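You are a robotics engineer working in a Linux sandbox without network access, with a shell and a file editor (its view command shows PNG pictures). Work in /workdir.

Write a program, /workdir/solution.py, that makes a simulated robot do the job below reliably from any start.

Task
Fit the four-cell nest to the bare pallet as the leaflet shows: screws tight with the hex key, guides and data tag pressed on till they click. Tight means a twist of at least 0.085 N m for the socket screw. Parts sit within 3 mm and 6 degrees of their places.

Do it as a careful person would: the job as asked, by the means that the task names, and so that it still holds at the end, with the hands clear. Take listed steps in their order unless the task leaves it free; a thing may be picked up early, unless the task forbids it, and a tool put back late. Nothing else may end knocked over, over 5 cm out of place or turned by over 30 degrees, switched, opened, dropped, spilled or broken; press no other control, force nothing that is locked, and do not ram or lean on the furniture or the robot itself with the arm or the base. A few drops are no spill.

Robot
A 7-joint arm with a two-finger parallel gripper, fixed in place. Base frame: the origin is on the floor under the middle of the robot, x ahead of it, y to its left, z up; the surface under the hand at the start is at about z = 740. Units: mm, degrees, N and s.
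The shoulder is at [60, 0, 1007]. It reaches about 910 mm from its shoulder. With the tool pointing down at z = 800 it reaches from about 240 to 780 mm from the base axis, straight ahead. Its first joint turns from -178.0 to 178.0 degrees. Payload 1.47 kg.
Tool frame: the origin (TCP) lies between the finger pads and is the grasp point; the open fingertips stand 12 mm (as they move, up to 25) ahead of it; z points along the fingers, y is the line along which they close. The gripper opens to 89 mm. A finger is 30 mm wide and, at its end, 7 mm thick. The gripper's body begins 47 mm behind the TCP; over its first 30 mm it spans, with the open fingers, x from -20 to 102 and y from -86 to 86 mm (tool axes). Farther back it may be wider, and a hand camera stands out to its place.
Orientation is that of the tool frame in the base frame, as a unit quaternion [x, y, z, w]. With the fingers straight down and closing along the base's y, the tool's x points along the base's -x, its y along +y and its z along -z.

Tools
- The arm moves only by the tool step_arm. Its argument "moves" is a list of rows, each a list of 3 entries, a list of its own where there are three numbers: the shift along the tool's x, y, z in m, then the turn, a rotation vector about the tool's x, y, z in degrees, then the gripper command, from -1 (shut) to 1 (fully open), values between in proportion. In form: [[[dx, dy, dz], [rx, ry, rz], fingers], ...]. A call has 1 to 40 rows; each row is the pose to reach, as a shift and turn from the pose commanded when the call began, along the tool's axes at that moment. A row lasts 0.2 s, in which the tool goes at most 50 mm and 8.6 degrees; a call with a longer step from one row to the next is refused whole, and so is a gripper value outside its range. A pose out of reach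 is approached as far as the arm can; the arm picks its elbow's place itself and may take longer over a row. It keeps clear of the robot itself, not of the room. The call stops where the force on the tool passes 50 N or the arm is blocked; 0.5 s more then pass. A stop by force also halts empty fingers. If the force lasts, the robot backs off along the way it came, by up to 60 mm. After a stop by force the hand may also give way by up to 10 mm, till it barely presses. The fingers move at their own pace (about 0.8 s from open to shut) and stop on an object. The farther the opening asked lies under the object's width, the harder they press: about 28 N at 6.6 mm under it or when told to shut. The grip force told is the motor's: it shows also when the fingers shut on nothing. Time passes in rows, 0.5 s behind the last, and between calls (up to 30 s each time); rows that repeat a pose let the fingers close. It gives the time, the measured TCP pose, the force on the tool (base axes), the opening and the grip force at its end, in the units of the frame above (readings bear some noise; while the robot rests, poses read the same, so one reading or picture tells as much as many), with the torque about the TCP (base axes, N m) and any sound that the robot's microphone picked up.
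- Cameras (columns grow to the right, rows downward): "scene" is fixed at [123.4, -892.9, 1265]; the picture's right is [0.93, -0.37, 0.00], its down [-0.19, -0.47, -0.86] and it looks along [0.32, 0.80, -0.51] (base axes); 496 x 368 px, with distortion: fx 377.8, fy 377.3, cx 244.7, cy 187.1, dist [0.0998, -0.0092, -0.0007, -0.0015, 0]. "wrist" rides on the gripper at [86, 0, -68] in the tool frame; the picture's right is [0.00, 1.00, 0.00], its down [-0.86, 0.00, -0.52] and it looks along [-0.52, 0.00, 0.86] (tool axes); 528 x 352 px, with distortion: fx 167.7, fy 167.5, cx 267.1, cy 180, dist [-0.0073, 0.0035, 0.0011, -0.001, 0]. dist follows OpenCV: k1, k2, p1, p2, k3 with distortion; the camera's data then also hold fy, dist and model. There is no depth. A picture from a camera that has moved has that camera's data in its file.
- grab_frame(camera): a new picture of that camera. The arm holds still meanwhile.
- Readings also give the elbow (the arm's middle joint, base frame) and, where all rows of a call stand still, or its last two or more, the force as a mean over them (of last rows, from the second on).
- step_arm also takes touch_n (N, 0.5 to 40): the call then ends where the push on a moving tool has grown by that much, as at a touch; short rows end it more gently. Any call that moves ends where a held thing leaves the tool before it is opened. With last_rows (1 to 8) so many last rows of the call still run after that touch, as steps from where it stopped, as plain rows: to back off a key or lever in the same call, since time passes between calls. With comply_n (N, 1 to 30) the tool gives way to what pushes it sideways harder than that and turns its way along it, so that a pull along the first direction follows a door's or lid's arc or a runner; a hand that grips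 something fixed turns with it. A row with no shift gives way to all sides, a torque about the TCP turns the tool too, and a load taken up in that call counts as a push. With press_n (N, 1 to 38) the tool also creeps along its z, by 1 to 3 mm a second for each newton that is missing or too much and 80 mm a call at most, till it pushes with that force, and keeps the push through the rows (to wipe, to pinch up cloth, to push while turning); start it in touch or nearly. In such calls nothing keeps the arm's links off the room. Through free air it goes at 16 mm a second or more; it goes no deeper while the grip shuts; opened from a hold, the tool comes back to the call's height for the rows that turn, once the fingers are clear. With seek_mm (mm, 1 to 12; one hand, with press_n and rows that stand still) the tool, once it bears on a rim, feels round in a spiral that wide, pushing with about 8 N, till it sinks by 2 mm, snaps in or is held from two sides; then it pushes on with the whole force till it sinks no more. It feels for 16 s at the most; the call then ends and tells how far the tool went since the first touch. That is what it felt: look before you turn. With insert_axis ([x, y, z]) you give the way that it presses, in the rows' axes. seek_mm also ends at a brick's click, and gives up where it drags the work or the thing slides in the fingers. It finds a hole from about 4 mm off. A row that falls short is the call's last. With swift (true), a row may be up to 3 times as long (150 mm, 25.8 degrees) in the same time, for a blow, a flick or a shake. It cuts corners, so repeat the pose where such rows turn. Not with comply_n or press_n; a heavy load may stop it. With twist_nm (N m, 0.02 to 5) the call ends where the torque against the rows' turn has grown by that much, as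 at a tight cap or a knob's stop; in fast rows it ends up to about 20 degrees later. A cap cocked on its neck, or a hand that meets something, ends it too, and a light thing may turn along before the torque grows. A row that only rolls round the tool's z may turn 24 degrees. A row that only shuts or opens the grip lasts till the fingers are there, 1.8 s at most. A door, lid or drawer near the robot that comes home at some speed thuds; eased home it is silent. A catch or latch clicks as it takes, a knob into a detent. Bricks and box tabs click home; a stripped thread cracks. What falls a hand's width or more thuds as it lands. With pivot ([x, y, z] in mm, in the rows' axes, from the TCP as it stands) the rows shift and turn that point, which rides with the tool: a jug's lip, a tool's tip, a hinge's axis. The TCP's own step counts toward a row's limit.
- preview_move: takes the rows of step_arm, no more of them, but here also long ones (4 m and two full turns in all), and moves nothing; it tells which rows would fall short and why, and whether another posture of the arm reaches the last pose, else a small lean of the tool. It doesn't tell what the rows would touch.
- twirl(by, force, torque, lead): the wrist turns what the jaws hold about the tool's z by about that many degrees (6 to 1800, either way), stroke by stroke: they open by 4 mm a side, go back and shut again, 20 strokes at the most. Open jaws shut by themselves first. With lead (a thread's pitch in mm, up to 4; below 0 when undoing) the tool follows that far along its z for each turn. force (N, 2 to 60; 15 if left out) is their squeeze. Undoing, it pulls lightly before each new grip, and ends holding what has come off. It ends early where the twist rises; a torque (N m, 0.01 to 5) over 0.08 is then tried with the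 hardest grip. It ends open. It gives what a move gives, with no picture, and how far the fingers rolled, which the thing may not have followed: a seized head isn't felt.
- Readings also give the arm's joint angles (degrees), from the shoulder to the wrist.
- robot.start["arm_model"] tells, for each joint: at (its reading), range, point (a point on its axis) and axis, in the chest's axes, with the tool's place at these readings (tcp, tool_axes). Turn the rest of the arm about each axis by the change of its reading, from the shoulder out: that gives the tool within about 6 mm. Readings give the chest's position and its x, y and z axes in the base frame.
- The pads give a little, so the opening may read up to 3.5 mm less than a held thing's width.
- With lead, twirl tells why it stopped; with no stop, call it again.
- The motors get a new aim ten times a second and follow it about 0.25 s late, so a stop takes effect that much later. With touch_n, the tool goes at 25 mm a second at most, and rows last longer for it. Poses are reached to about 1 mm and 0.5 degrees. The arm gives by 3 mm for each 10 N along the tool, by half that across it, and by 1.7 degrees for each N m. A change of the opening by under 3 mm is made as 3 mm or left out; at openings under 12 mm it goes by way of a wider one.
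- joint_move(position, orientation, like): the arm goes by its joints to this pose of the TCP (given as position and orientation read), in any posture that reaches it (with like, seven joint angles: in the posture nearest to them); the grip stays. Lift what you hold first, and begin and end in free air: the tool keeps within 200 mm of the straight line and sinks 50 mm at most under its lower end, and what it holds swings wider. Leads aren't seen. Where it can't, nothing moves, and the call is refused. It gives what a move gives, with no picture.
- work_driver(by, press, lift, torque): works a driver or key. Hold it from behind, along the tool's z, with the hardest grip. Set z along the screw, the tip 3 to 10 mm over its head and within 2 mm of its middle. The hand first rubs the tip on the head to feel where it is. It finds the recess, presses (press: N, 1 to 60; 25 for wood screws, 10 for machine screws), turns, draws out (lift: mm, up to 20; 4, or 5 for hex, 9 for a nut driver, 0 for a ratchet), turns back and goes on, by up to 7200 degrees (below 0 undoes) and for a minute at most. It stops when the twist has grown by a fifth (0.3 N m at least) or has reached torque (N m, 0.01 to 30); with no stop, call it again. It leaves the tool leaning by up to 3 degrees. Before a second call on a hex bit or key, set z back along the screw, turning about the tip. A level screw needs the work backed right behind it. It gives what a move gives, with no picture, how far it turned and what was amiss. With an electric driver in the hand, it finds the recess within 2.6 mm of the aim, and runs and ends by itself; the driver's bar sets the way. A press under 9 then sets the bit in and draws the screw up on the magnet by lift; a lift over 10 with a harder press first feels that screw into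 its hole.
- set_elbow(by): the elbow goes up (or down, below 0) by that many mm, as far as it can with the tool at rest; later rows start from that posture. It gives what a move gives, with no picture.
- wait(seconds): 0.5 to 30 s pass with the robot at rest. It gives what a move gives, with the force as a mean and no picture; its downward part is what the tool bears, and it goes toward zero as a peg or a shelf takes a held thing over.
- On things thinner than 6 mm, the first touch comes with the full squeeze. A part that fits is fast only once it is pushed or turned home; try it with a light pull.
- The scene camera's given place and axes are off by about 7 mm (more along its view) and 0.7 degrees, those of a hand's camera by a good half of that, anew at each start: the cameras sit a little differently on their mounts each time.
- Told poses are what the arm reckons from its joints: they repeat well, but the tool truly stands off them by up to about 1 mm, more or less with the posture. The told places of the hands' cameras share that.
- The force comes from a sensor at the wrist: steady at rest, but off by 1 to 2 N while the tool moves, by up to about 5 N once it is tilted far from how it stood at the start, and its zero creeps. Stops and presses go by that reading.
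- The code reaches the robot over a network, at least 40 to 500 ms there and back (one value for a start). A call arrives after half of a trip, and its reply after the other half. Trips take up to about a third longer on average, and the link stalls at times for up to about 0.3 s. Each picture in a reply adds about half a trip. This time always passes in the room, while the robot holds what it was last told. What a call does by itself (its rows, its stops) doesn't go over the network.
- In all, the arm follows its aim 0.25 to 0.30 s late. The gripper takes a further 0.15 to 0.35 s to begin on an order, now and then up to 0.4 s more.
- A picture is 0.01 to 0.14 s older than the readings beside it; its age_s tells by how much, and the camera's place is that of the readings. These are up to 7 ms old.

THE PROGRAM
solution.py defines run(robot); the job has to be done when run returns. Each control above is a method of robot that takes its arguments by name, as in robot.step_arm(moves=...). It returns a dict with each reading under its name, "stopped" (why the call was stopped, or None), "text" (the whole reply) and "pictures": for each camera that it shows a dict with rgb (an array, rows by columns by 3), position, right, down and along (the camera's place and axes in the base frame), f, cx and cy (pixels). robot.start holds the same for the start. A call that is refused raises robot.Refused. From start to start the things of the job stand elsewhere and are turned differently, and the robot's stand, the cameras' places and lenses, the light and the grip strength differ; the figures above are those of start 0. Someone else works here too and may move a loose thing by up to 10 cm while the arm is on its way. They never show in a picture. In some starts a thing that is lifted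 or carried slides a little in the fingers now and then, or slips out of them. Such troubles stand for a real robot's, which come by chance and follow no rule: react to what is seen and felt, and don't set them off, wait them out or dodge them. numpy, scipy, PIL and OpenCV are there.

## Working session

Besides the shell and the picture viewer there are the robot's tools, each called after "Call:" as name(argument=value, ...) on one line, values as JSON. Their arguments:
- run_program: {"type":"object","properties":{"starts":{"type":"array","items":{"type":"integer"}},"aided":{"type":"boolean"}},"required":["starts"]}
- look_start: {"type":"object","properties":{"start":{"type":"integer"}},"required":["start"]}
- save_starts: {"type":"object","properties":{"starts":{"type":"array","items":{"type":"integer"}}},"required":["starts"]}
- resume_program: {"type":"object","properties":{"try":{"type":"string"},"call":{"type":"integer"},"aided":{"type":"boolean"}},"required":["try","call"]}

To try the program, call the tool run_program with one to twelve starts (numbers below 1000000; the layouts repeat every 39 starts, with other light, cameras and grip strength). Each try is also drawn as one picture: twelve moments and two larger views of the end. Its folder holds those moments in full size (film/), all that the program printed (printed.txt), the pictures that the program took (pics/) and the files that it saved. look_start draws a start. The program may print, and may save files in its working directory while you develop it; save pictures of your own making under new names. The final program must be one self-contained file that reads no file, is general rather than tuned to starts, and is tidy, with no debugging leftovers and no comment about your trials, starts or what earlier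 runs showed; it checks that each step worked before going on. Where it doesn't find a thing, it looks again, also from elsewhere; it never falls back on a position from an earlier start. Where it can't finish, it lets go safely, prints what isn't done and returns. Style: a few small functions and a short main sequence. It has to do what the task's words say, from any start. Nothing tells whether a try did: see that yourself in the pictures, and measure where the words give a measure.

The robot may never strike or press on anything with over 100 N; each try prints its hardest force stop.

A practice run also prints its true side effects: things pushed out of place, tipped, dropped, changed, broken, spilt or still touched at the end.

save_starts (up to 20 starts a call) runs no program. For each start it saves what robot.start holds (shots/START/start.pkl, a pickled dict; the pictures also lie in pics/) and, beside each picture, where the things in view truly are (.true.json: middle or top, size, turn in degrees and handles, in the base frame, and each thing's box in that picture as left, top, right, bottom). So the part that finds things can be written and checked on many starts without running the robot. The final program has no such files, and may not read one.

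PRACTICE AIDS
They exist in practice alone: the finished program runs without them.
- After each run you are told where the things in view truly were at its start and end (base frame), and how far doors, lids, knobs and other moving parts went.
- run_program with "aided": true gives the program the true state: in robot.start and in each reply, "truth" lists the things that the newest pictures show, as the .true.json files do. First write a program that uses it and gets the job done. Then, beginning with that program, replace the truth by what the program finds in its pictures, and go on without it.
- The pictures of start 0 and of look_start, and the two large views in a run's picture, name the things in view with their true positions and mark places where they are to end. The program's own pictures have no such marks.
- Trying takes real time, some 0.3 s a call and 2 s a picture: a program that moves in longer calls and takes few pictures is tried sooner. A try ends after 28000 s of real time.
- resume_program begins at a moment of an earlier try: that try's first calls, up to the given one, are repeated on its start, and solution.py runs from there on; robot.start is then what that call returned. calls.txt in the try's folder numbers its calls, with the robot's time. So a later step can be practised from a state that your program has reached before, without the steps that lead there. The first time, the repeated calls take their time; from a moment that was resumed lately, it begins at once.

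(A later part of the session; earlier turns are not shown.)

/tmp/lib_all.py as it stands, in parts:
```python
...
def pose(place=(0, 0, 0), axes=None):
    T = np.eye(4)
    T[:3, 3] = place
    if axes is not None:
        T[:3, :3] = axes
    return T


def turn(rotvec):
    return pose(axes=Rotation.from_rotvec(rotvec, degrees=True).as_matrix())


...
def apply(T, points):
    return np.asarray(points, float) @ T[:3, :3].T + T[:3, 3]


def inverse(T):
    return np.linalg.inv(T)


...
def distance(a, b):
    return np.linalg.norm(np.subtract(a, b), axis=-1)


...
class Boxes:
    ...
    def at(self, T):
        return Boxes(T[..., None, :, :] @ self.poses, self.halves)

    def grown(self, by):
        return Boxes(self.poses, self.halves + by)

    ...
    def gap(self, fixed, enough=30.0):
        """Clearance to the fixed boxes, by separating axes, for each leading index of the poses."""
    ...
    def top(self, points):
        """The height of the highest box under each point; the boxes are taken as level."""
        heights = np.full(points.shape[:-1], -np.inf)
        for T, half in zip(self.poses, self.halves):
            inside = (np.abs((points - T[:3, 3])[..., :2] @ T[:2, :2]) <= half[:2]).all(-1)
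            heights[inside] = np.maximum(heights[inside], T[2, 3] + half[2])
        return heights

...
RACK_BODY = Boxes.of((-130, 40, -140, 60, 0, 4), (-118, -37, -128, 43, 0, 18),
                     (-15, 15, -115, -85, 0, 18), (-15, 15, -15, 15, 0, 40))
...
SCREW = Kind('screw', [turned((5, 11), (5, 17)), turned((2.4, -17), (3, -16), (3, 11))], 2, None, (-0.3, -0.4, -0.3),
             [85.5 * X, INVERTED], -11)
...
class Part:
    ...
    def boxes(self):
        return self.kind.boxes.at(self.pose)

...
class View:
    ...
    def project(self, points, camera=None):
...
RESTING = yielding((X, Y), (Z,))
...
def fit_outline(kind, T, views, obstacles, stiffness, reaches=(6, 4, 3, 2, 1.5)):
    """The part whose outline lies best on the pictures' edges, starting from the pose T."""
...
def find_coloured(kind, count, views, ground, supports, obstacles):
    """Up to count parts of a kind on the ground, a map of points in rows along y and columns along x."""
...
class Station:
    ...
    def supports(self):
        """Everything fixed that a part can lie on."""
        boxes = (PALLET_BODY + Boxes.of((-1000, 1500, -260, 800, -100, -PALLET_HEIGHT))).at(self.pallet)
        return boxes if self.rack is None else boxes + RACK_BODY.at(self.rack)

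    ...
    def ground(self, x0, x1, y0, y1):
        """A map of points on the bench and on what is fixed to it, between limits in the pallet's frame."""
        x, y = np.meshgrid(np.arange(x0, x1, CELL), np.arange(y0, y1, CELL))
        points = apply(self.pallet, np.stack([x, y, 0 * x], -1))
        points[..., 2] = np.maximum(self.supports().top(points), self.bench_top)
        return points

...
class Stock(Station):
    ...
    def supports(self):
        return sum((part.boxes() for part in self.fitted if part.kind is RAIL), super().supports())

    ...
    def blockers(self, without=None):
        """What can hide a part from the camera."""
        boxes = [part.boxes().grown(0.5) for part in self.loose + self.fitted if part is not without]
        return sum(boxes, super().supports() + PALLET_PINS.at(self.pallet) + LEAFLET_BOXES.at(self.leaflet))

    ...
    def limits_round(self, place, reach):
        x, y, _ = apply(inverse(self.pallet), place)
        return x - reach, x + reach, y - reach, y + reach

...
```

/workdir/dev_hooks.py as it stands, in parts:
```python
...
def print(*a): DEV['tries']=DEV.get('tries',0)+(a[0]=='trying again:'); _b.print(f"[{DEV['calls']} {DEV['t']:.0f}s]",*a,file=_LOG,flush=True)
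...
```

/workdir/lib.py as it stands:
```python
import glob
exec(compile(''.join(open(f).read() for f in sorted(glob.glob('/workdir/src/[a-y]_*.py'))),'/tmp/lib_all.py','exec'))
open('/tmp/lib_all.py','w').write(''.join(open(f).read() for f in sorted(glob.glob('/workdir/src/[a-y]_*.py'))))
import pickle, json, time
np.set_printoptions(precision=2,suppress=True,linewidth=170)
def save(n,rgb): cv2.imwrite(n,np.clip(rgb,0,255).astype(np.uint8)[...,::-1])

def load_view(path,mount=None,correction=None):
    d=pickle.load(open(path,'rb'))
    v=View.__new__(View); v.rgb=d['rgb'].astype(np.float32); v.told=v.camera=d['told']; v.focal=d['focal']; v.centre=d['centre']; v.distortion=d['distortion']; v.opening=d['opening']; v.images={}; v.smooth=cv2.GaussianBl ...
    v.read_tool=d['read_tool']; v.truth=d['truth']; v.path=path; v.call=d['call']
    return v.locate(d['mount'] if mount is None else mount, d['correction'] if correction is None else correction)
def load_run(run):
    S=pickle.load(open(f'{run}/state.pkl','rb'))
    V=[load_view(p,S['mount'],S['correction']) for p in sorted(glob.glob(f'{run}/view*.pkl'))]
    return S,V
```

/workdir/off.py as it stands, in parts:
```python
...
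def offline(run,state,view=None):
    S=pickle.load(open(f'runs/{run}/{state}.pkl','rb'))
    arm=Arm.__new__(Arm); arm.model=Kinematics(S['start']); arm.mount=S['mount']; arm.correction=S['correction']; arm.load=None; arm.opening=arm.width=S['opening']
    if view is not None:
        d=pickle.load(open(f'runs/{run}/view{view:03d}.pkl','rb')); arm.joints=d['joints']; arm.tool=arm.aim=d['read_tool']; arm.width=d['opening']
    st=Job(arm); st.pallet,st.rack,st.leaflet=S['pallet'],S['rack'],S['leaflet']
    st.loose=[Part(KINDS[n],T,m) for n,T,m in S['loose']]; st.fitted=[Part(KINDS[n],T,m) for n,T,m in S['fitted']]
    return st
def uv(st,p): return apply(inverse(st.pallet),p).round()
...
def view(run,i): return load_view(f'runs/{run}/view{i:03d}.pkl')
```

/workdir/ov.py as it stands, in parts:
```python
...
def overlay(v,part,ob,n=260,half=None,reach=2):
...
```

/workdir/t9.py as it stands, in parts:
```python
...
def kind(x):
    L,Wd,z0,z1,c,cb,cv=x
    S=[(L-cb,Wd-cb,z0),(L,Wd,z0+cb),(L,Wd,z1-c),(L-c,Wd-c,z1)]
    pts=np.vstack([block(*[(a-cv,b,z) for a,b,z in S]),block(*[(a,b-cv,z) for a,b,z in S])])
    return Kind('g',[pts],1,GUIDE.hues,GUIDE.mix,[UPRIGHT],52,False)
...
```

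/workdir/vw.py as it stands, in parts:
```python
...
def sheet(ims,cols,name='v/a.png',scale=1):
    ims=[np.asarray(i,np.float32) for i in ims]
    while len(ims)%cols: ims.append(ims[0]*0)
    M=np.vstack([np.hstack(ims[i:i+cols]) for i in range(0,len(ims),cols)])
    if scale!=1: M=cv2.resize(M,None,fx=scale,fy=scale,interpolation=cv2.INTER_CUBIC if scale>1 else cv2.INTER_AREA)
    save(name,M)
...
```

```bash
cd /workdir && cat src/k_job.py src/z_main.py; cat dev_hooks.py dev_trace.py exp_full.py exp_drive.py off.py lg.sh tr.py
```

```text
# ---------------------------------------------------------------- the job

ATTEMPTS = 12
SCREW_RISE = 5.0        # how far a screw stands up before it is turned in
KEY_REACH = 98.0        # from the TCP to the tip of the held key
KEY_PRESS = 5.2         # N
TIGHT = 0.15            # N m
FIRST_ROLL = -160.0     # the wrist's angle at the start of a stroke
STROKE = np.r_[0, 0, 0, np.linspace(0, 307, 14)]    # five flats of the key, and its play in the socket
STROKES = 28
SOCKET_AIMS = [apply(turn(Z * side), (reach, 0, 0)) for reach, sides in
               ((0, [0, 0]), (1.2, [0, 120, 240, 60, 180, 300]), (0, [0]), (2.2, range(30, 360, 45))) for side in sides]
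STAGING_SPOTS = [(-165, -70), (-165, 70), (150, -85), (150, 85)]
SPARE_SPOTS = [(x, y) for x in (-290, -370) for y in (-130, -40, 50)] + [(x, -185) for x in range(-200, 401, 100)]


@dataclass(eq=False)
class Slot:
    """A place where a part belongs."""
    kind: Kind
    pose: np.ndarray
    entry: float            # how far above it the part meets its holes or pins
    needs_click: bool = False

    def goals(self):
        """Poses to let the part go in, and their costs; a screw may slide down the rest of the way."""
        heights = {0: 0.0, 7: 0.2, 11: 0.5, 15: 1.2} if self.kind is SCREW else {0: 0.0}
        poses = [alike(self.kind, raised(self.pose, height)) for height in heights]
        return np.vstack(poses), np.repeat(list(heights.values()), len(poses[0]))

    def holds(self, part):
        """Whether the part sits in the slot; the key may lean and spin a little."""
        foot = (0, 0, self.kind.points[:, 2].min())
        lean, spin = (angle_between(part.pose[:3, i], self.pose[:3, i]) for i in (2, 0))
        spin = 0 if self.kind.is_round else min(spin, 180 - spin) / (3 if self.kind is KEY else 1)
        return (part.kind is self.kind and part.match > 0.45 and max(lean, spin) < 5.5
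                and distance(apply(part.pose, foot), apply(self.pose, foot)) < 2.2)


class Job(Handler):

    def slots(self, kind, spots, level, entry, needs_click=False):
        return [Slot(kind, self.pallet @ pose((x, y, level + kind.seat)), entry, needs_click) for x, y in spots]

    def persist(self, step, *arguments):
        """Repeat a step till it tells that it is done."""
        for _ in range(ATTEMPTS):
            try:
                if step(*arguments):
                    return
            except Trouble as trouble:
                print('trying again:', trouble)
                self.recover(trouble)
        raise Stuck('many attempts have failed')

    def put_back(self):
        """Lay a part that is still held down where it came from."""
        if self.arm.load is not None:
            self.lay_down(self.taken_by.start, self.taken_by.joints[0])

    def recover(self, trouble):
        """Get the hand clear and empty, and find what has been dropped."""
        arm = self.arm
        for _ in range(0 if self.leaflet is None else 2):
            try:
                place = arm.tool[:3, 3]
                if arm.clearance(arm.joints[None], self.obstacles())[0] < 20:
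                    arm.rise(APPROACH, stride=15)
                if isinstance(trouble, Dropped):
                    self.look_for_missing(place)
                return self.put_back()
            except Trouble as further:
                print('while recovering:', further)
                trouble = further

    def withdraw(self):
        """Put down what is still held, or failing that let go of it just over the bench, and take the hand away."""
        arm = self.arm
        with contextlib.suppress(Trouble):
            self.put_back()
        with contextlib.suppress(Trouble):
            if arm.load is not None:
                arm.move(raised(arm.aim, self.bench_top - arm.aim[2, 3]), stride=10, touch=3)
                self.let_go()
        with contextlib.suppress(Trouble):
            arm.rise(100)

    def resting_poses(self, part, spots):
        """Poses in which the part can be laid down on those of the spots that are free."""
        places = apply(self.pallet, [(x, y, 0) for x, y in spots])
        places[:, 2] = self.supports().top(places)
        reach = part.kind.size / 2 + 12
        room = Boxes.of((-reach, reach, -reach, reach, 1.5, 50))
        frames = [pose(place, self.pallet[:3, :3]) for place in places]
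        frames = [T for T in frames if room.at(T).gap(self.obstacles(part)) > 0.5]
        rests = [rest for rest in part.kind.rests if rest[2, 2] > -0.5 and not (part.kind is KEY and rest[2, 2] > 0.5)]
        return np.reshape([alike(part.kind, T @ turn(Z * yaw) @ rest, 180)
                           for T in frames for yaw in range(0, 360, 30) for rest in rests], (-1, 4, 4))

    def plan(self, part, goals, **options):
        return plan_move(self.arm.model, part.kind, (alike(part.kind, part.pose), 0), goals, self.scene(part), **options)

    def move_part(self, part, plan):
        self.take(part, plan)
        self.lay_down(plan.goal, plan.joints[1])

    def stage(self, part, slot):
        """Lay the part down so that it can be taken to its slot from there. Returns whether there was a way."""
        poses = self.resting_poses(part, STAGING_SPOTS + SPARE_SPOTS[:3])
        plan = self.plan(part, (poses, 0), firm=False) if len(poses) else None
        for _ in range(3 if plan else 0):
            onward = plan_move(self.arm.model, part.kind, (poses, 0), slot.goals(), self.scene(part))
            better = onward and self.plan(part, (alike(part.kind, onward.start), 0), firm=False)
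            if onward is None or better:
                plan = better or plan
                break
            poses = poses[np.abs(poses[:, 2, :3] @ onward.start[2, :3]) < 0.9]
            if not len(poses):
                break
        if plan:
            self.move_part(part, plan)
        return plan is not None

    def clear_away(self, part):
        """Move a part that is in the way to a spare spot. Returns whether there was a way."""
        if part.kind is KEY:
            holes = [self.rack @ pose((x, y, 0)) @ KEY_STAND for x, y, _, radius in RACK_DOTS if radius < 3.5]
            self.persist(self.advance, Slot(KEY, holes[1], 14))
            return True
        part = self.inspect(part)
        poses = self.resting_poses(part, SPARE_SPOTS)
        plan = self.plan(part, (poses, 0), firm=False) if len(poses) else None
        if plan:
            self.move_part(part, plan)
        return plan is not None

    def rearrange(self, part, slot):
        """Do one thing towards being able to take the part to its slot."""
        if self.stage(part, slot):
            return
        push = plan_push(self.arm.model, part, heading(self.pallet[:3, 0]), self.scene(part))
        if push is not None:
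            return self.shove(part, push)
        neighbours = [(other.boxes().gap(part.boxes(), 90.0), other) for other in self.loose if other is not part]
        for gap, other in sorted(neighbours, key=lambda pair: pair[0]):
            if gap < 90 and self.clear_away(other):
                return
        raise Trouble(f'there is no way to take the {part.kind.name}')

    def choose(self, slot):
        """The loose part that is easiest to take to the slot."""
        parts = [part for part in self.loose if part.kind is slot.kind]
        best, limit = parts[np.random.randint(len(parts))], np.inf
        for part in parts if len(parts) > 1 else []:
            plan = self.plan(part, slot.goals(), limit=limit)
            if plan is not None:
                best, limit = part, plan.cost
        return best

    def advance(self, slot):
        """Do one thing towards filling the slot. Returns whether it is filled."""
        kind = slot.kind
        self.put_back()
        for part in self.loose:
            if slot.holds(part):
                return self.settle_in(slot, part)
        room = kind.boxes.at(slot.pose).grown(2) + kind.boxes.at(raised(slot.pose, slot.entry)).grown(2)
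        for part in self.loose:
            if part.kind is not kind and part.boxes().gap(room) < 0:
                self.clear_away(part)
                return False
        if not any(part.kind is kind for part in self.loose):
            self.look_for_missing(slot.pose[:3, 3], kind)
            return False
        in_slot = [part for part in self.loose if part.kind is kind and part.boxes().gap(room) < 0]
        part = self.inspect(in_slot[0] if in_slot else self.choose(slot))
        plan = self.plan(part, slot.goals())
        if plan is None:
            self.rearrange(part, slot)
            return False
        self.take(part, plan)
        clicks = self.arm.clicks
        if not self.insert(plan.goal, plan.joints[1], slot.entry - (plan.goal[2, 3] - slot.pose[2, 3])):
            raise Trouble(f'the {kind.name} does not go in')
        slot.needs_click &= self.arm.clicks == clicks
        self.let_go()
        return self.settle_in(slot, None)

    def settle_in(self, slot, known):
        """See that the part sits in the slot, and press it home where it has to click."""
        arm = self.arm
        part = Part(slot.kind, slot.pose)
        self.loose = [other for other in self.loose if other is not known] + [part]
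        if slot.needs_click:
            clicks = arm.clicks
            self.press_home(part, 35)
            slot.needs_click = arm.clicks == clicks
        seen = self.fit_near(part, [arm.look()])
        if not slot.holds(seen):
            seen = self.fit_near(part, self.close_views(part.place, self.obstacles(), self.blockers(part)))
        if not slot.holds(seen):
            self.look_round(part.place, self.blockers(part))
            return False
        if slot.kind is KEY:
            part.pose = seen.pose
        elif not slot.needs_click:
            self.loose.remove(part)
            self.fitted.append(part)
        return not slot.needs_click

    def fit(self, slot):
        self.persist(self.advance, slot)

    def key_stand(self):
        return Slot(KEY, self.rack @ KEY_STAND, STAND_DEPTH)

    def take_key(self):
        """Take the key from its stand, deep in the fingers and in line with them."""
        stand = self.key_stand()
        if not any(stand.holds(part) for part in self.loose):
            self.fit(stand)
        key = self.inspect(next(part for part in self.loose if part.kind is KEY))
        if not stand.holds(key):
            raise Trouble('the key is not in its stand')
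        holds = np.array([pose((0, 0, KEY_TIP[2] + KEY_REACH)) @ tool_axes(side) for side in (0, 180)])
        joints, strain = self.arm.model.solve(raised(key.pose @ holds, APPROACH))
        i = np.argmin(strain + self.scene(key).penalty(hand_boxes(18, 33), key.pose @ holds))
        self.take(key, Plan(0, 18, 33, key.pose, stand.pose, holds[i], (joints[i], joints[i]), True))
        self.taken_by.start = stand.pose

    def key_tip(self):
        """Where the tip of the held key is in the tool's frame. A key that has shifted much has to be taken anew."""
        self.check_hold()
        tip = apply(self.arm.load.pose, KEY_TIP)
        if abs(tip[0]) > 5 or not -6 < tip[2] - KEY_REACH < 9:
            raise Trouble('the key has shifted in the fingers')
        return tip

    def is_tight(self, tip, free_twist):
        """Turn the key on slowly and read the twist, then ease it."""
        arm = self.arm
        for _ in range(4):
            arm.rub([arm.aim @ turn(Z * roll) for roll in (4, 8, 9, 9)], KEY_PRESS, pivot=tip.tolist())
            twist = arm.twist - free_twist
            if twist > TIGHT:
                break
        for _ in range(8):
            if arm.twist - free_twist > 0.03:
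                arm.move(arm.aim @ turn(-Z * 4))
        return twist > TIGHT

    def tighten(self, slot):
        """Turn the screw of a slot in with the key, stroke by stroke, till it is tight."""
        arm = self.arm
        if arm.load is None:
            self.take_key()
        over = pose(apply(slot.pose, (0, 0, 17)) + KEY_REACH * Z) @ tool_axes(0)
        (joints,), _ = arm.model.solve(raised(over, 30))
        over, joints[6] = over @ turn(Z * (FIRST_ROLL - joints[6])), FIRST_ROLL
        self.hover(over, joints, 30)
        free_twist, aims, lowest = arm.twist, itertools.cycle(SOCKET_AIMS), np.inf
        aim = next(aims)
        for count in range(STROKES):
            tip = self.key_tip()
            on_head = pose(aim) @ over @ pose(KEY_REACH * Z - tip)
            arm.move(raised(on_head, 3), stride=10)
            stopped = arm.rub([arm.aim @ turn(Z * roll) for roll in STROKE], KEY_PRESS, twist_nm=TIGHT, pivot=tip.tolist())
            tight = stopped and self.is_tight(tip, free_twist)
            height = arm.tool[2, 3] - on_head[2, 3]
            arm.move(raised(arm.aim, 6), raised(arm.aim, 30 - height), stride=10)
            if tight:
                screw = min(self.fitted, key=lambda part: distance(part.place, slot.pose[:3, 3]))
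                screw.pose = raised(slot.pose, -SCREW_RISE)
                return True
            if count >= 5 and height > lowest - 0.3:
                aim = next(aims)
            lowest = min(lowest, height) if count >= 4 else np.inf
            arm.swing(joints, raised(over, 30))
        raise Trouble('the screw does not get tight')


def steps(job):
    """The leaflet's steps in their order: what each is called, the job's method for it and what that works on."""
    rails = job.slots(RAIL, RAIL_PLACES, 0, 12)
    screws = job.slots(SCREW, SCREW_HOLES, RAIL_HEIGHT + SCREW_RISE, 23)
    rest = (job.slots(GUIDE, GUIDE_PLACES, 0, 10, needs_click=True) + job.slots(POST, POST_HOLES, RAIL_HEIGHT, 12)
            + job.slots(PEG, [FOUR_CELL_HOLE], 0, 12) + job.slots(TAG, [TAG_STUD], 0, 8, needs_click=True))
    return ([(f'fit a {slot.kind.name}', job.advance, slot) for slot in rails + screws]
            + [('tighten a screw', job.tighten, slot) for slot in screws]
            + [('put the key back', job.advance, job.key_stand())]
            + [(f'fit a {slot.kind.name}', job.advance, slot) for slot in rest])


def run(robot):
    job, left = Job(Arm(robot)), None
    try:
        job.persist(job.set_up)
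        left = steps(job)
        while left:
            job.persist(*left[0][1:])
            left.pop(0)
        print('the nest is fitted')
    except Stuck as reason:
        print(f'{reason}; not done:', 'all of the job' if left is None else ', '.join(name for name, *_ in left))
    job.withdraw()
# ================= DEV HOOKS
import pickle, time as _time, builtins as _b, sys as _sys
np.set_printoptions(precision=2,suppress=True,linewidth=220)
_LOG=open('log.txt','w'); DEV={'views':0,'truth':{},'t':0.0,'calls':0}
class Watchdog(BaseException): pass
def print(*a): DEV['tries']=DEV.get('tries',0)+(a[0]=='trying again:'); _b.print(f"[{DEV['calls']} {DEV['t']:.0f}s]",*a,file=_LOG,flush=True)
_STD=('time_s','position','orientation','wrist_force','moment','width','grasp_force','joint angles','elbow','chest position','chest axes',"joints allow a turn about the tool's z of",'mean force','stops so far')
class Spy:
    def __init__(s,robot): s.r=robot; s.start=robot.start; s.Refused=robot.Refused; s.note(robot.start)
    def note(s,r):
        if 'time_s' in r: DEV['t']=r['time_s']
        if r.get('truth'):
            DEV['last_truth']=r['truth']
            for t in r['truth']:
                if t['name'] in('leaflet','hex key','bare pallet'):
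                    o=DEV.get('T'+t['name']); DEV['T'+t['name']]=t
                    if o and t['name']!='hex key' and distance(o['centre'],t['centre'])>1.1 or o and t['name']=='hex key' and t['centre'][2]<798 and (distance(o['centre'],t['centre'])>2.5 or abs(o['yaw']-t['yaw'])>4): print('    MOVED',t['name'],o['centre'],o['yaw'],'->',t['centre'],t['yaw'],t['tilt'])
            for t in r['truth']: DEV['truth'][(t['name'],tuple(t['centre']))]=t
    def __getattr__(s,n):
        f=getattr(s.r,n)
        def g(**k):
            r=f(**k); s.note(r); DEV['calls']+=1
            if DEV['t']>DEV.get('limit',1900) or DEV.get('tries',0)>DEV.get('maxtries',10): print('WATCHDOG'); raise Watchdog
            if n not in('grab_frame',):
                extra=[x.split('; the commanded')[0].replace('the force on the tool changed by as much as was asked','touch') for x in r['text'].split('\n') if x.split(':')[0] not in _STD and x!='every row is in reach']
                extra=[x for x in extra if not x.endswith(': touch')]
                if extra or DEV.get('verbose'): print('    ',n,{a:b for a,b in k.items() if a in('touch_n','press_n','seek_mm','by','torque')},r.get('position'),'F',r.get('wrist_force'),'w',r.get('width'),extra)
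            return r
        return g
_look=Arm.look
def _dev_look(self):
    v=_look(self); v.index=DEV['views']; DEV['views']+=1
    pickle.dump(dict(rgb=v.rgb.astype(np.uint8),told=v.told,focal=v.focal,centre=v.centre,distortion=v.distortion,opening=v.opening,mount=self.mount,correction=self.correction,read_tool=self.tool,truth=DEV.get('last_truth'),call=DEV['calls'],joints=self.joints),open(f'view{v.index:03d}.pkl','wb'))
    return v
Arm.look=_dev_look
KINDS={k.name:k for k in COUNTS}
def dump_state(st,robot,name):
    arm=st.arm; P=lambda L:[(p.kind.name,p.pose,p.match) for p in L]
    pickle.dump(dict(pallet=st.pallet,rack=st.rack,leaflet=st.leaflet,mount=arm.mount,correction=arm.correction,first=0,loose=P(st.loose),fitted=P(st.fitted),calls=DEV['calls'],opening=arm.opening,truth=list(DEV['truth'].values()),start={k:v for k,v in robot.start.items() if k!='pictures'}),open(name,'wb'))
def restore(robot,path,cls):
    S=pickle.load(open(path,'rb')); now=robot.start
    pic=dict(rgb=np.zeros((4,4,3)),right=X,down=Y,along=Z,position=X,f=1,cx=1,cy=1)
    robot.start={**S['start'],**{k:v for k,v in now.items() if k!='pictures'},'pictures':{'wrist':pic},'arm_model':S['start']['arm_model']}
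    arm=Arm(robot); arm.mount=S['mount']; arm.correction=S['correction']; arm.opening=S['opening']; st=cls(arm)
    st.pallet,st.rack,st.leaflet=S['pallet'],S['rack'],S['leaflet']
    st.loose=[Part(KINDS[n],T,m) for n,T,m in S['loose']]; st.fitted=[Part(KINDS[n],T,m) for n,T,m in S['fitted']]
    DEV['calls']=S['calls']
    return st
TNAME={'rail':'nest rail','screw':'socket screw'}
def vs_truth(kind,T,tag='',tool=None):
    TT=[t for t in DEV.get('last_truth',[]) if t['name']==TNAME.get(kind.name,kind.name)]
    if not TT: return
    t=min(TT,key=lambda t:distance(t['centre'],T[:3,3]))
    print('   ',tag,kind.name,'true-est',t['centre']-T[:3,3],'tilt',t['tilt'],round(angle_between(T[:3,2],Z),1),'yaw',t['yaw'],round(heading(T[:3,0]),1),'' if tool is None else ('in tool',((t['centre']-T[:3,3])@tool[:3,:3]).round(1)))

def uv(st,p): return apply(inverse(st.pallet),p).round()
def tl(T): return round(np.degrees(np.arctan2(-T[2,0],-T[2,2])))
def wrap(cls,name,before=None,after=None):
    f=getattr(cls,name)
    def g(self,*a,**k):
        if before: before(self,*a,**k)
        r=f(self,*a,**k)
        if after: after(self,r,*a,**k)
        return r
    g.__name__=name; setattr(cls,name,g)
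def _snap(s,r,step,slot=None):
    if slot is None: return
    DEV.pop('drive',None); dump_state(s,s.arm.robot,f"state{DEV['calls']}.pkl"); vs_truth(slot.kind,slot.pose,'DONE')
wrap(Job,'persist',lambda s,step,slot=None:print('===',step.__name__,*(() if slot is None else (slot.kind.name,uv(s,slot.pose[:3,3])))),_snap)
wrap(Job,'set_up',None,lambda s,r:(dump_state(s,s.arm.robot,'state.pkl'),print('set up',[(p.kind.name[-5:],uv(s,p.place).tolist(),round(p.match,2)) for p in s.loose],'MISSING',{k.name:s.missing(k) for k in COUNTS if s.missing(k)})))
wrap(Job,'take',lambda s,p,pl:print('take',p.kind.name,uv(s,p.place),'m%.2f'%p.match,'cost %.1f'%pl.cost,'w',pl.width,pl.opening,'tilts',tl(pl.start@pl.hold),tl(pl.goal@pl.hold),'to',uv(s,pl.goal[:3,3]),'view',DEV['views']),lambda s,r,p,pl:print('   width',s.arm.width))
wrap(Job,'shove',lambda s,p,pu:print('SHOVE',p.kind.name,uv(s,p.place),uv(s,pu.end[:3,3])-uv(s,pu.start[:3,3]),pu.on_shank,pu.opening,tl(pu.start)))
wrap(Job,'clear_away',lambda s,p:print('CLEAR',p.kind.name,uv(s,p.place)))
wrap(Job,'look_for_missing',lambda s,*a:print('LOOK FOR',{k.name:s.missing(k) for k in COUNTS if s.missing(k)},'view',DEV['views']),lambda s,r,*a:print('   still missing',{k.name:s.missing(k) for k in COUNTS if s.missing(k)}))
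wrap(Job,'fit_near',None,lambda s,r,p,V,*a:print('    near',V[0].index,(r.place-p.place).round(1),'m%.2f'%r.match))
wrap(Job,'feel_down',None,lambda s,r,*a:print('    felt',r if r is None else round(r,1)))
wrap(Arm,'press',lambda s,*a,**k:DEV.update(p0=s.tool[:3,3].copy()),lambda s,r,*a,**k:print('    pressed',a,k,(s.tool[:3,3]-DEV['p0']).round(1),s.force))
def _hold(st):
    arm=st.arm; DEV['load0']=arm.load.pose.copy()
    if arm.load.kind is KEY: return
    v=arm.look(); T=v.tool@arm.load.pose; vs_truth(arm.load.kind,T,'hold',v.tool)
    v.hand=v.hand.grown(-1.5)
    f=fit_rail(T,[v],st.blockers()) if arm.load.kind is RAIL else fit_outline(arm.load.kind,T,[v],st.blockers(),FREE*20,(3,2,1.5))
    print('    inhand fit',v.index,((f.place-T[:3,3])@v.tool[:3,:3]).round(1),rotation_between(T,f.pose).round(1),round(f.match,2),'tilt',tl(v.tool))
    pickle.dump(dict(kind=arm.load.kind.name,load=arm.load.pose,pick=st.taken_by.start@st.taken_by.hold),open(f'hold{v.index:03d}.pkl','wb'))
def _held(st,r):
    arm=st.arm
    if arm.load.kind is KEY and 'drive' not in DEV: print('    key tip in tool',apply(arm.load.pose,KEY_TIP).round(1)); vs_truth(KEY,arm.tool@arm.load.pose,'hold',arm.tool)
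wrap(Job,'check_hold',_hold,_held)
wrap(Job,'find_way_in',None,lambda s,r:print('    way in',r))
wrap(Job,'put_back',lambda s:s.arm.load is not None and (print('PUT BACK'),DEV.pop('drive',0)))

def _rub(s,r,tools,force,**k):
    if s.load is not None and s.load.kind is KEY and 'drive' in DEV: print('    rub',len(tools),force,'e',apply(s.load.pose,KEY_TIP).round(1),'hover',DEV['hov'],'aim',(apply(tools[0]@s.load.pose,KEY_TIP)-DEV['drive']).round(1),'end',(apply(s.tool@s.load.pose,KEY_TIP)-DEV['drive']).round(1),s.force,s.twist,bool(r))
wrap(Arm,'rub',lambda s,*a,**k:s.load is not None and DEV.update(hov=(apply(s.tool@s.load.pose,KEY_TIP)-DEV.get('drive',0)).round(1)),_rub)
wrap(Job,'tighten',lambda s,p:DEV.update(drive0=apply(p.pose,(0,0,17))))
wrap(Job,'key_tip',lambda s:DEV.update(drive=DEV['drive0']))
wrap(Job,'is_tight',None,lambda s,r,t,f:print('    is_tight',r,'eased to',s.arm.twist,'free',f))
_run=run
def run(robot):
    try: _run(Spy(robot))
    except Watchdog: pass

def run(robot):
    global KEY_PRESS
    robot=Spy(robot); DEV['limit']=1100
    job=restore(robot,'/workdir/runs/023_start4/state230.pkl',Job)
    try:
        for (_, step, slot),KEY_PRESS in zip(steps(job)[6:11],(3,4.5,3,4.5,3)): job.persist(step, slot)
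    except Watchdog: pass
# offline job from a saved state
from vw import *
KINDS={k.name:k for k in COUNTS}
def offline(run,state,view=None):
    S=pickle.load(open(f'runs/{run}/{state}.pkl','rb'))
    arm=Arm.__new__(Arm); arm.model=Kinematics(S['start']); arm.mount=S['mount']; arm.correction=S['correction']; arm.load=None; arm.opening=arm.width=S['opening']
    if view is not None:
        d=pickle.load(open(f'runs/{run}/view{view:03d}.pkl','rb')); arm.joints=d['joints']; arm.tool=arm.aim=d['read_tool']; arm.width=d['opening']
    st=Job(arm); st.pallet,st.rack,st.leaflet=S['pallet'],S['rack'],S['leaflet']
    st.loose=[Part(KINDS[n],T,m) for n,T,m in S['loose']]; st.fitted=[Part(KINDS[n],T,m) for n,T,m in S['fitted']]
    return st
def uv(st,p): return apply(inverse(st.pallet),p).round()
def tl(T): return round(np.degrees(np.arctan2(-T[2,0],-T[2,2])))
def view(run,i): return load_view(f'runs/{run}/view{i:03d}.pkl')
#!/bin/bash
# lg.sh run -> short log
grep -v -E "near |felt |pressed|rub |inhand|hold |width |is_tight|step_arm.*(snap|torque grew)|key tip|way in True|MOVED hex" runs/$1/log.txt | sed -E 's/ +/ /g; s/true-est//; s/\. / /g; s/\.\]/]/g' | cut -c1-${2:-170}
# tr.py run name a b : truth of a thing in views a..b (pallet frame)
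from off import *
run,name,a,b=sys.argv[1],sys.argv[2],int(sys.argv[3]),int(sys.argv[4])
st=offline(run,'state'); last=None
for i in range(a,b):
    try: v=view(run,i)
    except FileNotFoundError: break
    L=[(uv(st,t['centre']).astype(int).tolist(),round(wrapped(t['yaw']-heading(st.pallet[:3,0]))),t['tilt']) for t in v.truth if name in t['name']]
    if L!=last: print(i,'call',v.call,*L)
    last=L
```

```bash
cd /workdir && ./lg.sh 030_start5 | head -90; ls runs/030_start5 | grep state; cat vw.py; cat ov.py
```

```text
[0 0s] === set_up
[30 50s] set up [('rail', [-265.0, 67.0, -19.0], np.float64(1.0)), ('rail', [-377.0, 32.0, -18.0], np.float64(1.0)), ('x key', [390.0, 30.0, 26.0], np.float64(0.87)), ('g
[30 50s] === advance rail [ 0 45 11]
[34 74s] take rail [-264 67 -19] m1.00 cost 1.2 w 28 43 tilts -7 -7 to [ 0 45 11] view 15
[52 102s] DONE rail  [-0.46 -0.16 -0.14] tilt 0 0.0 yaw -90.0 -90.0 
[52 102s] === advance rail [ -0 -45 11]
[56 111s] take rail [-377 32 -18] m1.00 cost 1.3 w 28 43 tilts 7 7 to [ -0 -45 11] view 20
[74 139s] DONE rail  [-0.46 -0.14 -0.14] tilt 0 0.0 yaw -90.0 -90.0 
[74 139s] === advance screw [108 45 16]
[79 152s] take screw [ 290 -160 -26] m0.84 cost 2.8 w 10 25 tilts 48 -38 to [108 45 27] view 25
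[97 182s] DONE screw  [-0.48 -0.16 -0.14] tilt 0 0.0 yaw -117.0 -90.0 
[97 182s] === advance screw [-108 45 16]
[102 194s] SHOVE screw [438 23 -24] [35 44 0] True 0 0
[115 225s] take screw [451 29 -26] m0.79 cost 4.4 w 10 25 tilts 18 -68 to [-108 45 31] view 32
[134 254s] DONE screw  [-0.44 -0.16 -0.14] tilt 0 0.0 yaw -38.0 -90.0 
[134 254s] === advance screw [108 -45 16]
[140 268s] SHOVE screw [302 92 -24] [-22 31 0] True 0 0
[154 300s] SHOVE screw [282 228 -26] [ 27 -27 0] False 0 25
[165 328s] take screw [288 209 -26] m0.80 cost 4.6 w 34 41 tilts 0 0 to [-165 70 4] view 41
[185 369s] take screw [-165 70 4] m0.82 cost 2.4 w 10 25 tilts -63 22 to [108 -45 23] view 44
[205 398s] DONE screw  [-0.48 -0.14 -0.14] tilt 0 0.0 yaw 58.0 -90.0 
[205 398s] === advance screw [-108 -45 16]
[209 406s] LOOK FOR {'screw': 1} view 49
[215 416s] still missing {}
[215 416s] trying again: it is no longer where it was seen
[220 426s] LOOK FOR {'screw': 1} view 54
[230 443s] still missing {'screw': 1}
[230 443s] trying again: it is no longer where it was seen
[230 443s] LOOK FOR {'screw': 1} view 57
[236 454s] still missing {}
[241 465s] LOOK FOR {'screw': 1} view 62
[247 471s] still missing {}
[247 471s] trying again: it is no longer where it was seen
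[251 484s] LOOK FOR {} view 67
[251 484s] still missing {}
[251 484s] trying again: it is no longer where it was seen
[256 494s] LOOK FOR {} view 69
[256 494s] still missing {}
[256 494s] trying again: it is no longer where it was seen
[260 499s] LOOK FOR {'screw': 1} view 71
[266 507s] still missing {'screw': 1}
[266 507s] trying again: it is no longer where it was seen
[266 507s] LOOK FOR {'screw': 1} view 74
[272 517s] still missing {}
[276 526s] LOOK FOR {} view 79
[276 526s] still missing {}
[276 526s] trying again: it is no longer where it was seen
[280 534s] LOOK FOR {} view 81
[280 534s] still missing {}
[280 534s] trying again: it is no longer where it was seen
[284 542s] LOOK FOR {'screw': 1} view 83
[290 549s] still missing {}
[290 549s] trying again: it is no longer where it was seen
[294 558s] LOOK FOR {'screw': 1} view 88
[300 567s] still missing {}
[300 567s] trying again: it is no longer where it was seen
[300 567s] many attempts have failed; not done: fit a screw, tighten a screw, tighten a screw, tighten a screw, tighten a screw, put the key back, fit a side guide, fit a
state.pkl
state134.pkl
state205.pkl
state52.pkl
state74.pkl
state97.pkl
import sys
from lib import *
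def sheet(ims,cols,name='v/a.png',scale=1):
    ims=[np.asarray(i,np.float32) for i in ims]
    while len(ims)%cols: ims.append(ims[0]*0)
    M=np.vstack([np.hstack(ims[i:i+cols]) for i in range(0,len(ims),cols)])
    if scale!=1: M=cv2.resize(M,None,fx=scale,fy=scale,interpolation=cv2.INTER_CUBIC if scale>1 else cv2.INTER_AREA)
    save(name,M)
if __name__=='__main__':
    P=sorted(glob.glob(sys.argv[1]+'/view*.pkl'))
    idx=eval(sys.argv[2]) if len(sys.argv)>2 else range(len(P))
    ims=[]
    for i in idx:
        im=load_view(P[i]).rgb.copy(); cv2.putText(im,str(i%len(P)),(4,16),0,0.55,(255,0,0),2); ims.append(im)
    sheet(ims,int(sys.argv[3]) if len(sys.argv)>3 else 3,scale=float(sys.argv[4]) if len(sys.argv)>4 else 1)
from t2 import *
def overlay(v,part,ob,n=260,half=None,reach=2):
    half=half or part.kind.size*0.75+6
    c=v.project(part.place); s=max(distance(v.project(part.place+a),c) for a in(X,Y,Z)); h=half*s; k=n/(2*h)
    M=np.array([[k,0,n/2-k*c[0]],[0,k,n/2-k*c[1]]])
    im=cv2.warpAffine(v.rgb,M,(n,n),flags=cv2.INTER_CUBIC)
    pts,nr=outline(v,part.kind,part.pose,ob)
    if len(pts)>=12:
        _,off,cl,_=edges(v,part.kind,part.pose,ob,reach); px=v.project(pts)
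        for p,nn,o,c_ in zip(px,nr,off,cl):
            cv2.circle(im,tuple(np.int32(M@[*p,1]+.5)),1,(255,0,0),-1)
            if c_>.3: cv2.circle(im,tuple(np.int32(M@[*(p+nn*o),1]+.5)),1,(255,255,255),-1)
    cv2.putText(im,f'{part.match:.2f} {s:.1f}',(3,14),0,.45,(255,255,0),1)
    return im
def tpose(t): return pose(t['centre'])@turn(Z*t['yaw'])@turn(X*t['tilt'])
if __name__=='__main__':
    ims=[]
    S,V=load_run('runs/009_start0'); V=V[S['first']:]; st=station(S); ob=st.supports()
    for kind,i in((GUIDE,1),(POST,0),(TAG,0),(KEY,0)):
        t=[t for t in S['truth'] if t['name']==kind.name][i]; T=tpose(t)
        W=best_views(V,kind,T,ob,5); p=fit_outline(kind,T,W,ob,RESTING)
        ims+=[overlay(v,p,ob) for v in W]
    sheet(ims,5)
```

```bash
cd /workdir && ./lg.sh 030_start6 | head -70; ls runs/030_start6 | grep state
```

```text
[0 0s] === set_up
[31 53s] set up [('rail', [-284.0, -52.0, -19.0], np.float64(1.0)), ('rail', [-394.0, 66.0, -19.0], np.float64(1.0)), ('x key', [390.0, 30.0, 26.0], np.float64(0.86)), ('
[31 53s] === advance rail [-0 45 11]
[35 81s] take rail [-284 -52 -19] m0.83 cost 1.2 w 28 43 tilts -8 -7 to [-0 45 11] view 15
[43 98s] joint_move {} [321.6, 490.2, 863.4] F [7.0, -2.6, 1.9] w 0.0 ['stopped: the held thing left the tool']
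[43 98s] trying again: it slipped out of the fingers
[43 98s] LOOK FOR {'rail': 1} view 16
[49 105s] still missing {}
[53 113s] take rail [-394 66 -18] m1.00 cost 1.3 w 28 43 tilts -15 -15 to [-0 45 11] view 21
[63 133s] joint_move {} [222.9, 664.9, 834.3] F [3.6, -0.2, 1.7] w 0.0 ['stopped: the held thing left the tool']
[63 133s] trying again: it slipped out of the fingers
[63 133s] LOOK FOR {'rail': 1} view 22
[69 142s] still missing {}
[73 150s] take rail [-356 77 -19] m1.00 cost 1.3 w 28 43 tilts -15 -15 to [-0 45 11] view 27
[92 181s] DONE rail  [ 0.6 0.33 -0.14] tilt 0 0.0 yaw 135.0 -45.0 
[92 181s] === advance rail [ -0 -45 11]
[97 189s] take rail [-201 10 12] m1.00 cost 2.2 w 28 43 tilts 8 7 to [ -0 -45 11] view 32
[105 204s] step_arm {} [222.0, 530.5, 845.5] F [0.0, -0.3, -0.1] w 0.0 ['stopped in row 3: the held thing left the tool']
[105 204s] trying again: it slipped out of the fingers
[105 204s] LOOK FOR {'rail': 1} view 33
[111 213s] still missing {}
[115 223s] SHOVE rail [-0 45 11] [ 49 -48 0] False 50 0
[131 262s] SHOVE rail [-0 45 11] [ 49 -49 0] False 0 25
[143 295s] LOOK FOR {'rail': 1} view 44
[149 304s] still missing {}
[149 304s] trying again: it is no longer where it was seen
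[153 312s] SHOVE rail [-0 45 11] [ 49 -49 0] False 0 25
[164 344s] LOOK FOR {'rail': 1} view 51
[170 353s] still missing {'rail': 1}
[170 353s] trying again: it is no longer where it was seen
[170 353s] LOOK FOR {'rail': 1} view 54
[176 362s] still missing {}
[180 370s] SHOVE rail [-0 44 11] [ 49 -48 0] False 0 -25
[191 400s] LOOK FOR {'rail': 1} view 61
[197 409s] still missing {}
[197 409s] trying again: it is no longer where it was seen
[201 417s] SHOVE rail [-0 44 12] [ 49 -48 0] False 0 -25
[212 448s] LOOK FOR {'rail': 1} view 68
[218 457s] still missing {'rail': 1}
[218 457s] trying again: it is no longer where it was seen
[218 457s] LOOK FOR {'rail': 1} view 71
[224 466s] still missing {}
[224 466s] many attempts have failed; not done: fit a rail, fit a screw, fit a screw, fit a screw, fit a screw, tighten a screw, tighten a screw, tighten a screw, tighten
state.pkl
state92.pkl
```

```bash
cd /workdir && cat lib.py | head -40; python3 tr.py 030_start5 screw 30 52; cat > t8.py <<'E'
from off import *
from ov import overlay
st=offline('030_start5','state205',47)
V=[view('030_start5',i) for i in (47,48)]
print([(p.kind.name,uv(st,p.place)) for p in st.loose])
t=[t for t in V[0].truth if 'screw' in t['name'] and abs(uv(st,t['centre'])[0]-302)<5][0]; print(t)
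part=min(st.loose,key=lambda p:distance(p.place,t['centre'])); print(part.kind.name,uv(st,part.place),part.pose)
bl=st.blockers(part)
import lib
ims=[]
G=[pose(t['centre'])@turn(Z*y)@turn(X*85.5) for y in range(0,360,15)]
fits=sorted((fit_outline(SCREW,T,V,bl,RESTING) for T in G),key=lambda p:-p.match)[:2]
for p in fits:
    pts=apply(p.pose,SCREW.points)
    print(p.match,apply(inverse(st.pallet),p.place),(st.supports().grown([-2.5,-2.5,0]).top(pts)-pts[:,2]).max(),p.boxes().gap(bl))
    ims+=[overlay(v,p,bl) for v in V]
sheet(ims,4)
g=st.ground(*st.limits_round(part.place,37))
print([(p.match,uv(st,p.place)) for p in find_coloured(SCREW,1,V,g,st.supports(),bl)])
E
python3 t8.py
```

```text
import glob
exec(compile(''.join(open(f).read() for f in sorted(glob.glob('/workdir/src/[a-y]_*.py'))),'/tmp/lib_all.py','exec'))
open('/tmp/lib_all.py','w').write(''.join(open(f).read() for f in sorted(glob.glob('/workdir/src/[a-y]_*.py'))))
import pickle, json, time
np.set_printoptions(precision=2,suppress=True,linewidth=170)
def save(n,rgb): cv2.imwrite(n,np.clip(rgb,0,255).astype(np.uint8)[...,::-1])

def load_view(path,mount=None,correction=None):
    d=pickle.load(open(path,'rb'))
    v=View.__new__(View); v.rgb=d['rgb'].astype(np.float32); v.told=v.camera=d['told']; v.focal=d['focal']; v.centre=d['centre']; v.distortion=d['distortion']; v.opening=d['opening']; v.images={}; v.smooth=cv2.GaussianBlur(v.rgb,(0,0),0.55)
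    v.read_tool=d['read_tool']; v.truth=d['truth']; v.path=path; v.call=d['call']
    return v.locate(d['mount'] if mount is None else mount, d['correction'] if correction is None else correction)
def load_run(run):
    S=pickle.load(open(f'{run}/state.pkl','rb'))
    V=[load_view(p,S['mount'],S['correction']) for p in sorted(glob.glob(f'{run}/view*.pkl'))]
    return S,V
30 call 112 ([301, 91, -24], -168, 94) ([450, 28, -26], -38, 85) ([281, 227, -26], 82, 85)
31 call 115 ([301, 91, -24], -168, 94) ([450, 28, -26], -38, 85)
32 call 118 ([108, 45, 16], -27, 0) ([301, 91, -24], -168, 94) ([450, 28, -26], -38, 85)
33 call 127 ([301, 91, -24], -168, 94) ([-109, 44, 76], 46, 1)
34 call 134 ([301, 91, -24], -168, 94) ([-108, 45, 16], 52, 0)
35 call 137 ([108, 45, 16], -27, 0) ([301, 91, -24], -168, 94)
36 call 140 ([301, 91, -24], -168, 94)
37 call 150 ([302, 98, -26], 25, 85) ([281, 227, -26], 82, 85)
38 call 154 ([108, 45, 16], -27, 0) ([302, 98, -26], 25, 85) ([281, 227, -26], 82, 85)
39 call 163 ([108, 45, 16], -27, 0) ([302, 98, -26], 25, 85) ([287, 208, -26], 123, 85)
40 call 165 ([302, 98, -26], 25, 85) ([287, 208, -26], 123, 85)
41 call 169 ([108, 45, 16], -27, 0) ([302, 98, -26], 25, 85) ([287, 208, -26], 123, 85)
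42 call 183 ([302, 98, -26], 25, 85) ([-108, 45, 16], 52, 0) ([-165, 70, 4], 138, 85)
44 call 189 ([108, 45, 16], -27, 0) ([302, 98, -26], 25, 85) ([-108, 45, 16], 52, 0) ([-165, 70, 4], 138, 85)
45 call 198 ([108, 45, 16], -27, 0) ([302, 98, -26], 25, 85) ([107, -45, 69], 149, 1)
46 call 205 ([108, 45, 16], -27, 0) ([302, 98, -26], 25, 85) ([108, -45, 16], 148, 0)
47 call 207 ([302, 98, -26], 25, 85)
51 call 215 ([108, 45, 16], -27, 0) ([302, 98, -26], 25, 85) ([108, -45, 16], 148, 0)
[('hex key', array([390.,  30.,  26.])), ('side guide', array([-211., -172.,  -20.])), ('side guide', array([  71., -214.,  -20.])), ('data tag', array([ 152., -242.,  -22.])), ('coding peg', array([  -4., -195.,  -10.])), ('stop post', array([264., 161., -13.])), ('stop post', array([ 254., -171.,  -14.])), ('stop post', array([ 303., -106.,  -10.])), ('stop post', array([ 193., -159.,  -14.])), ('screw', array([305., 100., -20.]))]
{'name': 'socket screw', 'centre': [541.0, -247.0, 744.0], 'size': [10.0, 10.0, 34.0], 'yaw': -65.0, 'tilt': 85, 'foot_top_z': [736.0, 751.0]}
screw [305. 100. -20.] [[   0.65    0.06   -0.76  542.92]
 [  -0.76    0.     -0.65 -249.35]
 [  -0.03    1.      0.05  749.7 ]
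 [   0.      0.      0.      1.  ]]
0.8511937823133311 [302.31  98.64 -26.14] 4.3870404996955585 -4.465500397446718
0.8500465473861615 [302.3   98.65 -26.14] 4.387033038428285 -4.465492774698751
[]
```

View /workdir/v/a.png

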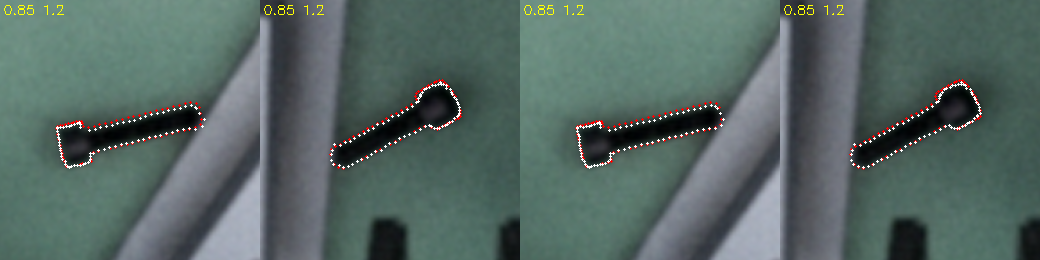

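```bash
cd /workdir && cat >> vw.py <<'E'
def draw_boxes(v,B,k=2,col=(255,0,0)):
    im=cv2.resize(v.rgb,None,fx=k,fy=k,interpolation=cv2.INTER_CUBIC)
    for T,h in zip(B.poses,B.halves):
        C=[(-1,-1),(1,-1),(1,1),(-1,1),(-1,-1)]
        for z in (1,):
            for a,b in zip(C,C[1:]):
                P=apply(T,np.linspace(np.r_[a,z]*h,np.r_[b,z]*h,30))
                for p in v.project(P): cv2.circle(im,tuple(np.int32((p+.5)*k)),1,col,-1)
    return im
E
cat > t8.py <<'E'
from off import *
st=offline('030_start5','state205',47)
print(inverse(st.pallet)@st.rack)
V=[view('030_start5',i) for i in (47,48)]
sheet([draw_boxes(v,RACK_BODY.at(st.rack)) for v in V],2,scale=0.9)
E
python3 t8.py
```

```text
[[  1.     0.     0.   390.02]
 [ -0.     1.     0.    30.04]
 [  0.     0.     1.   -30.  ]
 [  0.     0.     0.     1.  ]]
```

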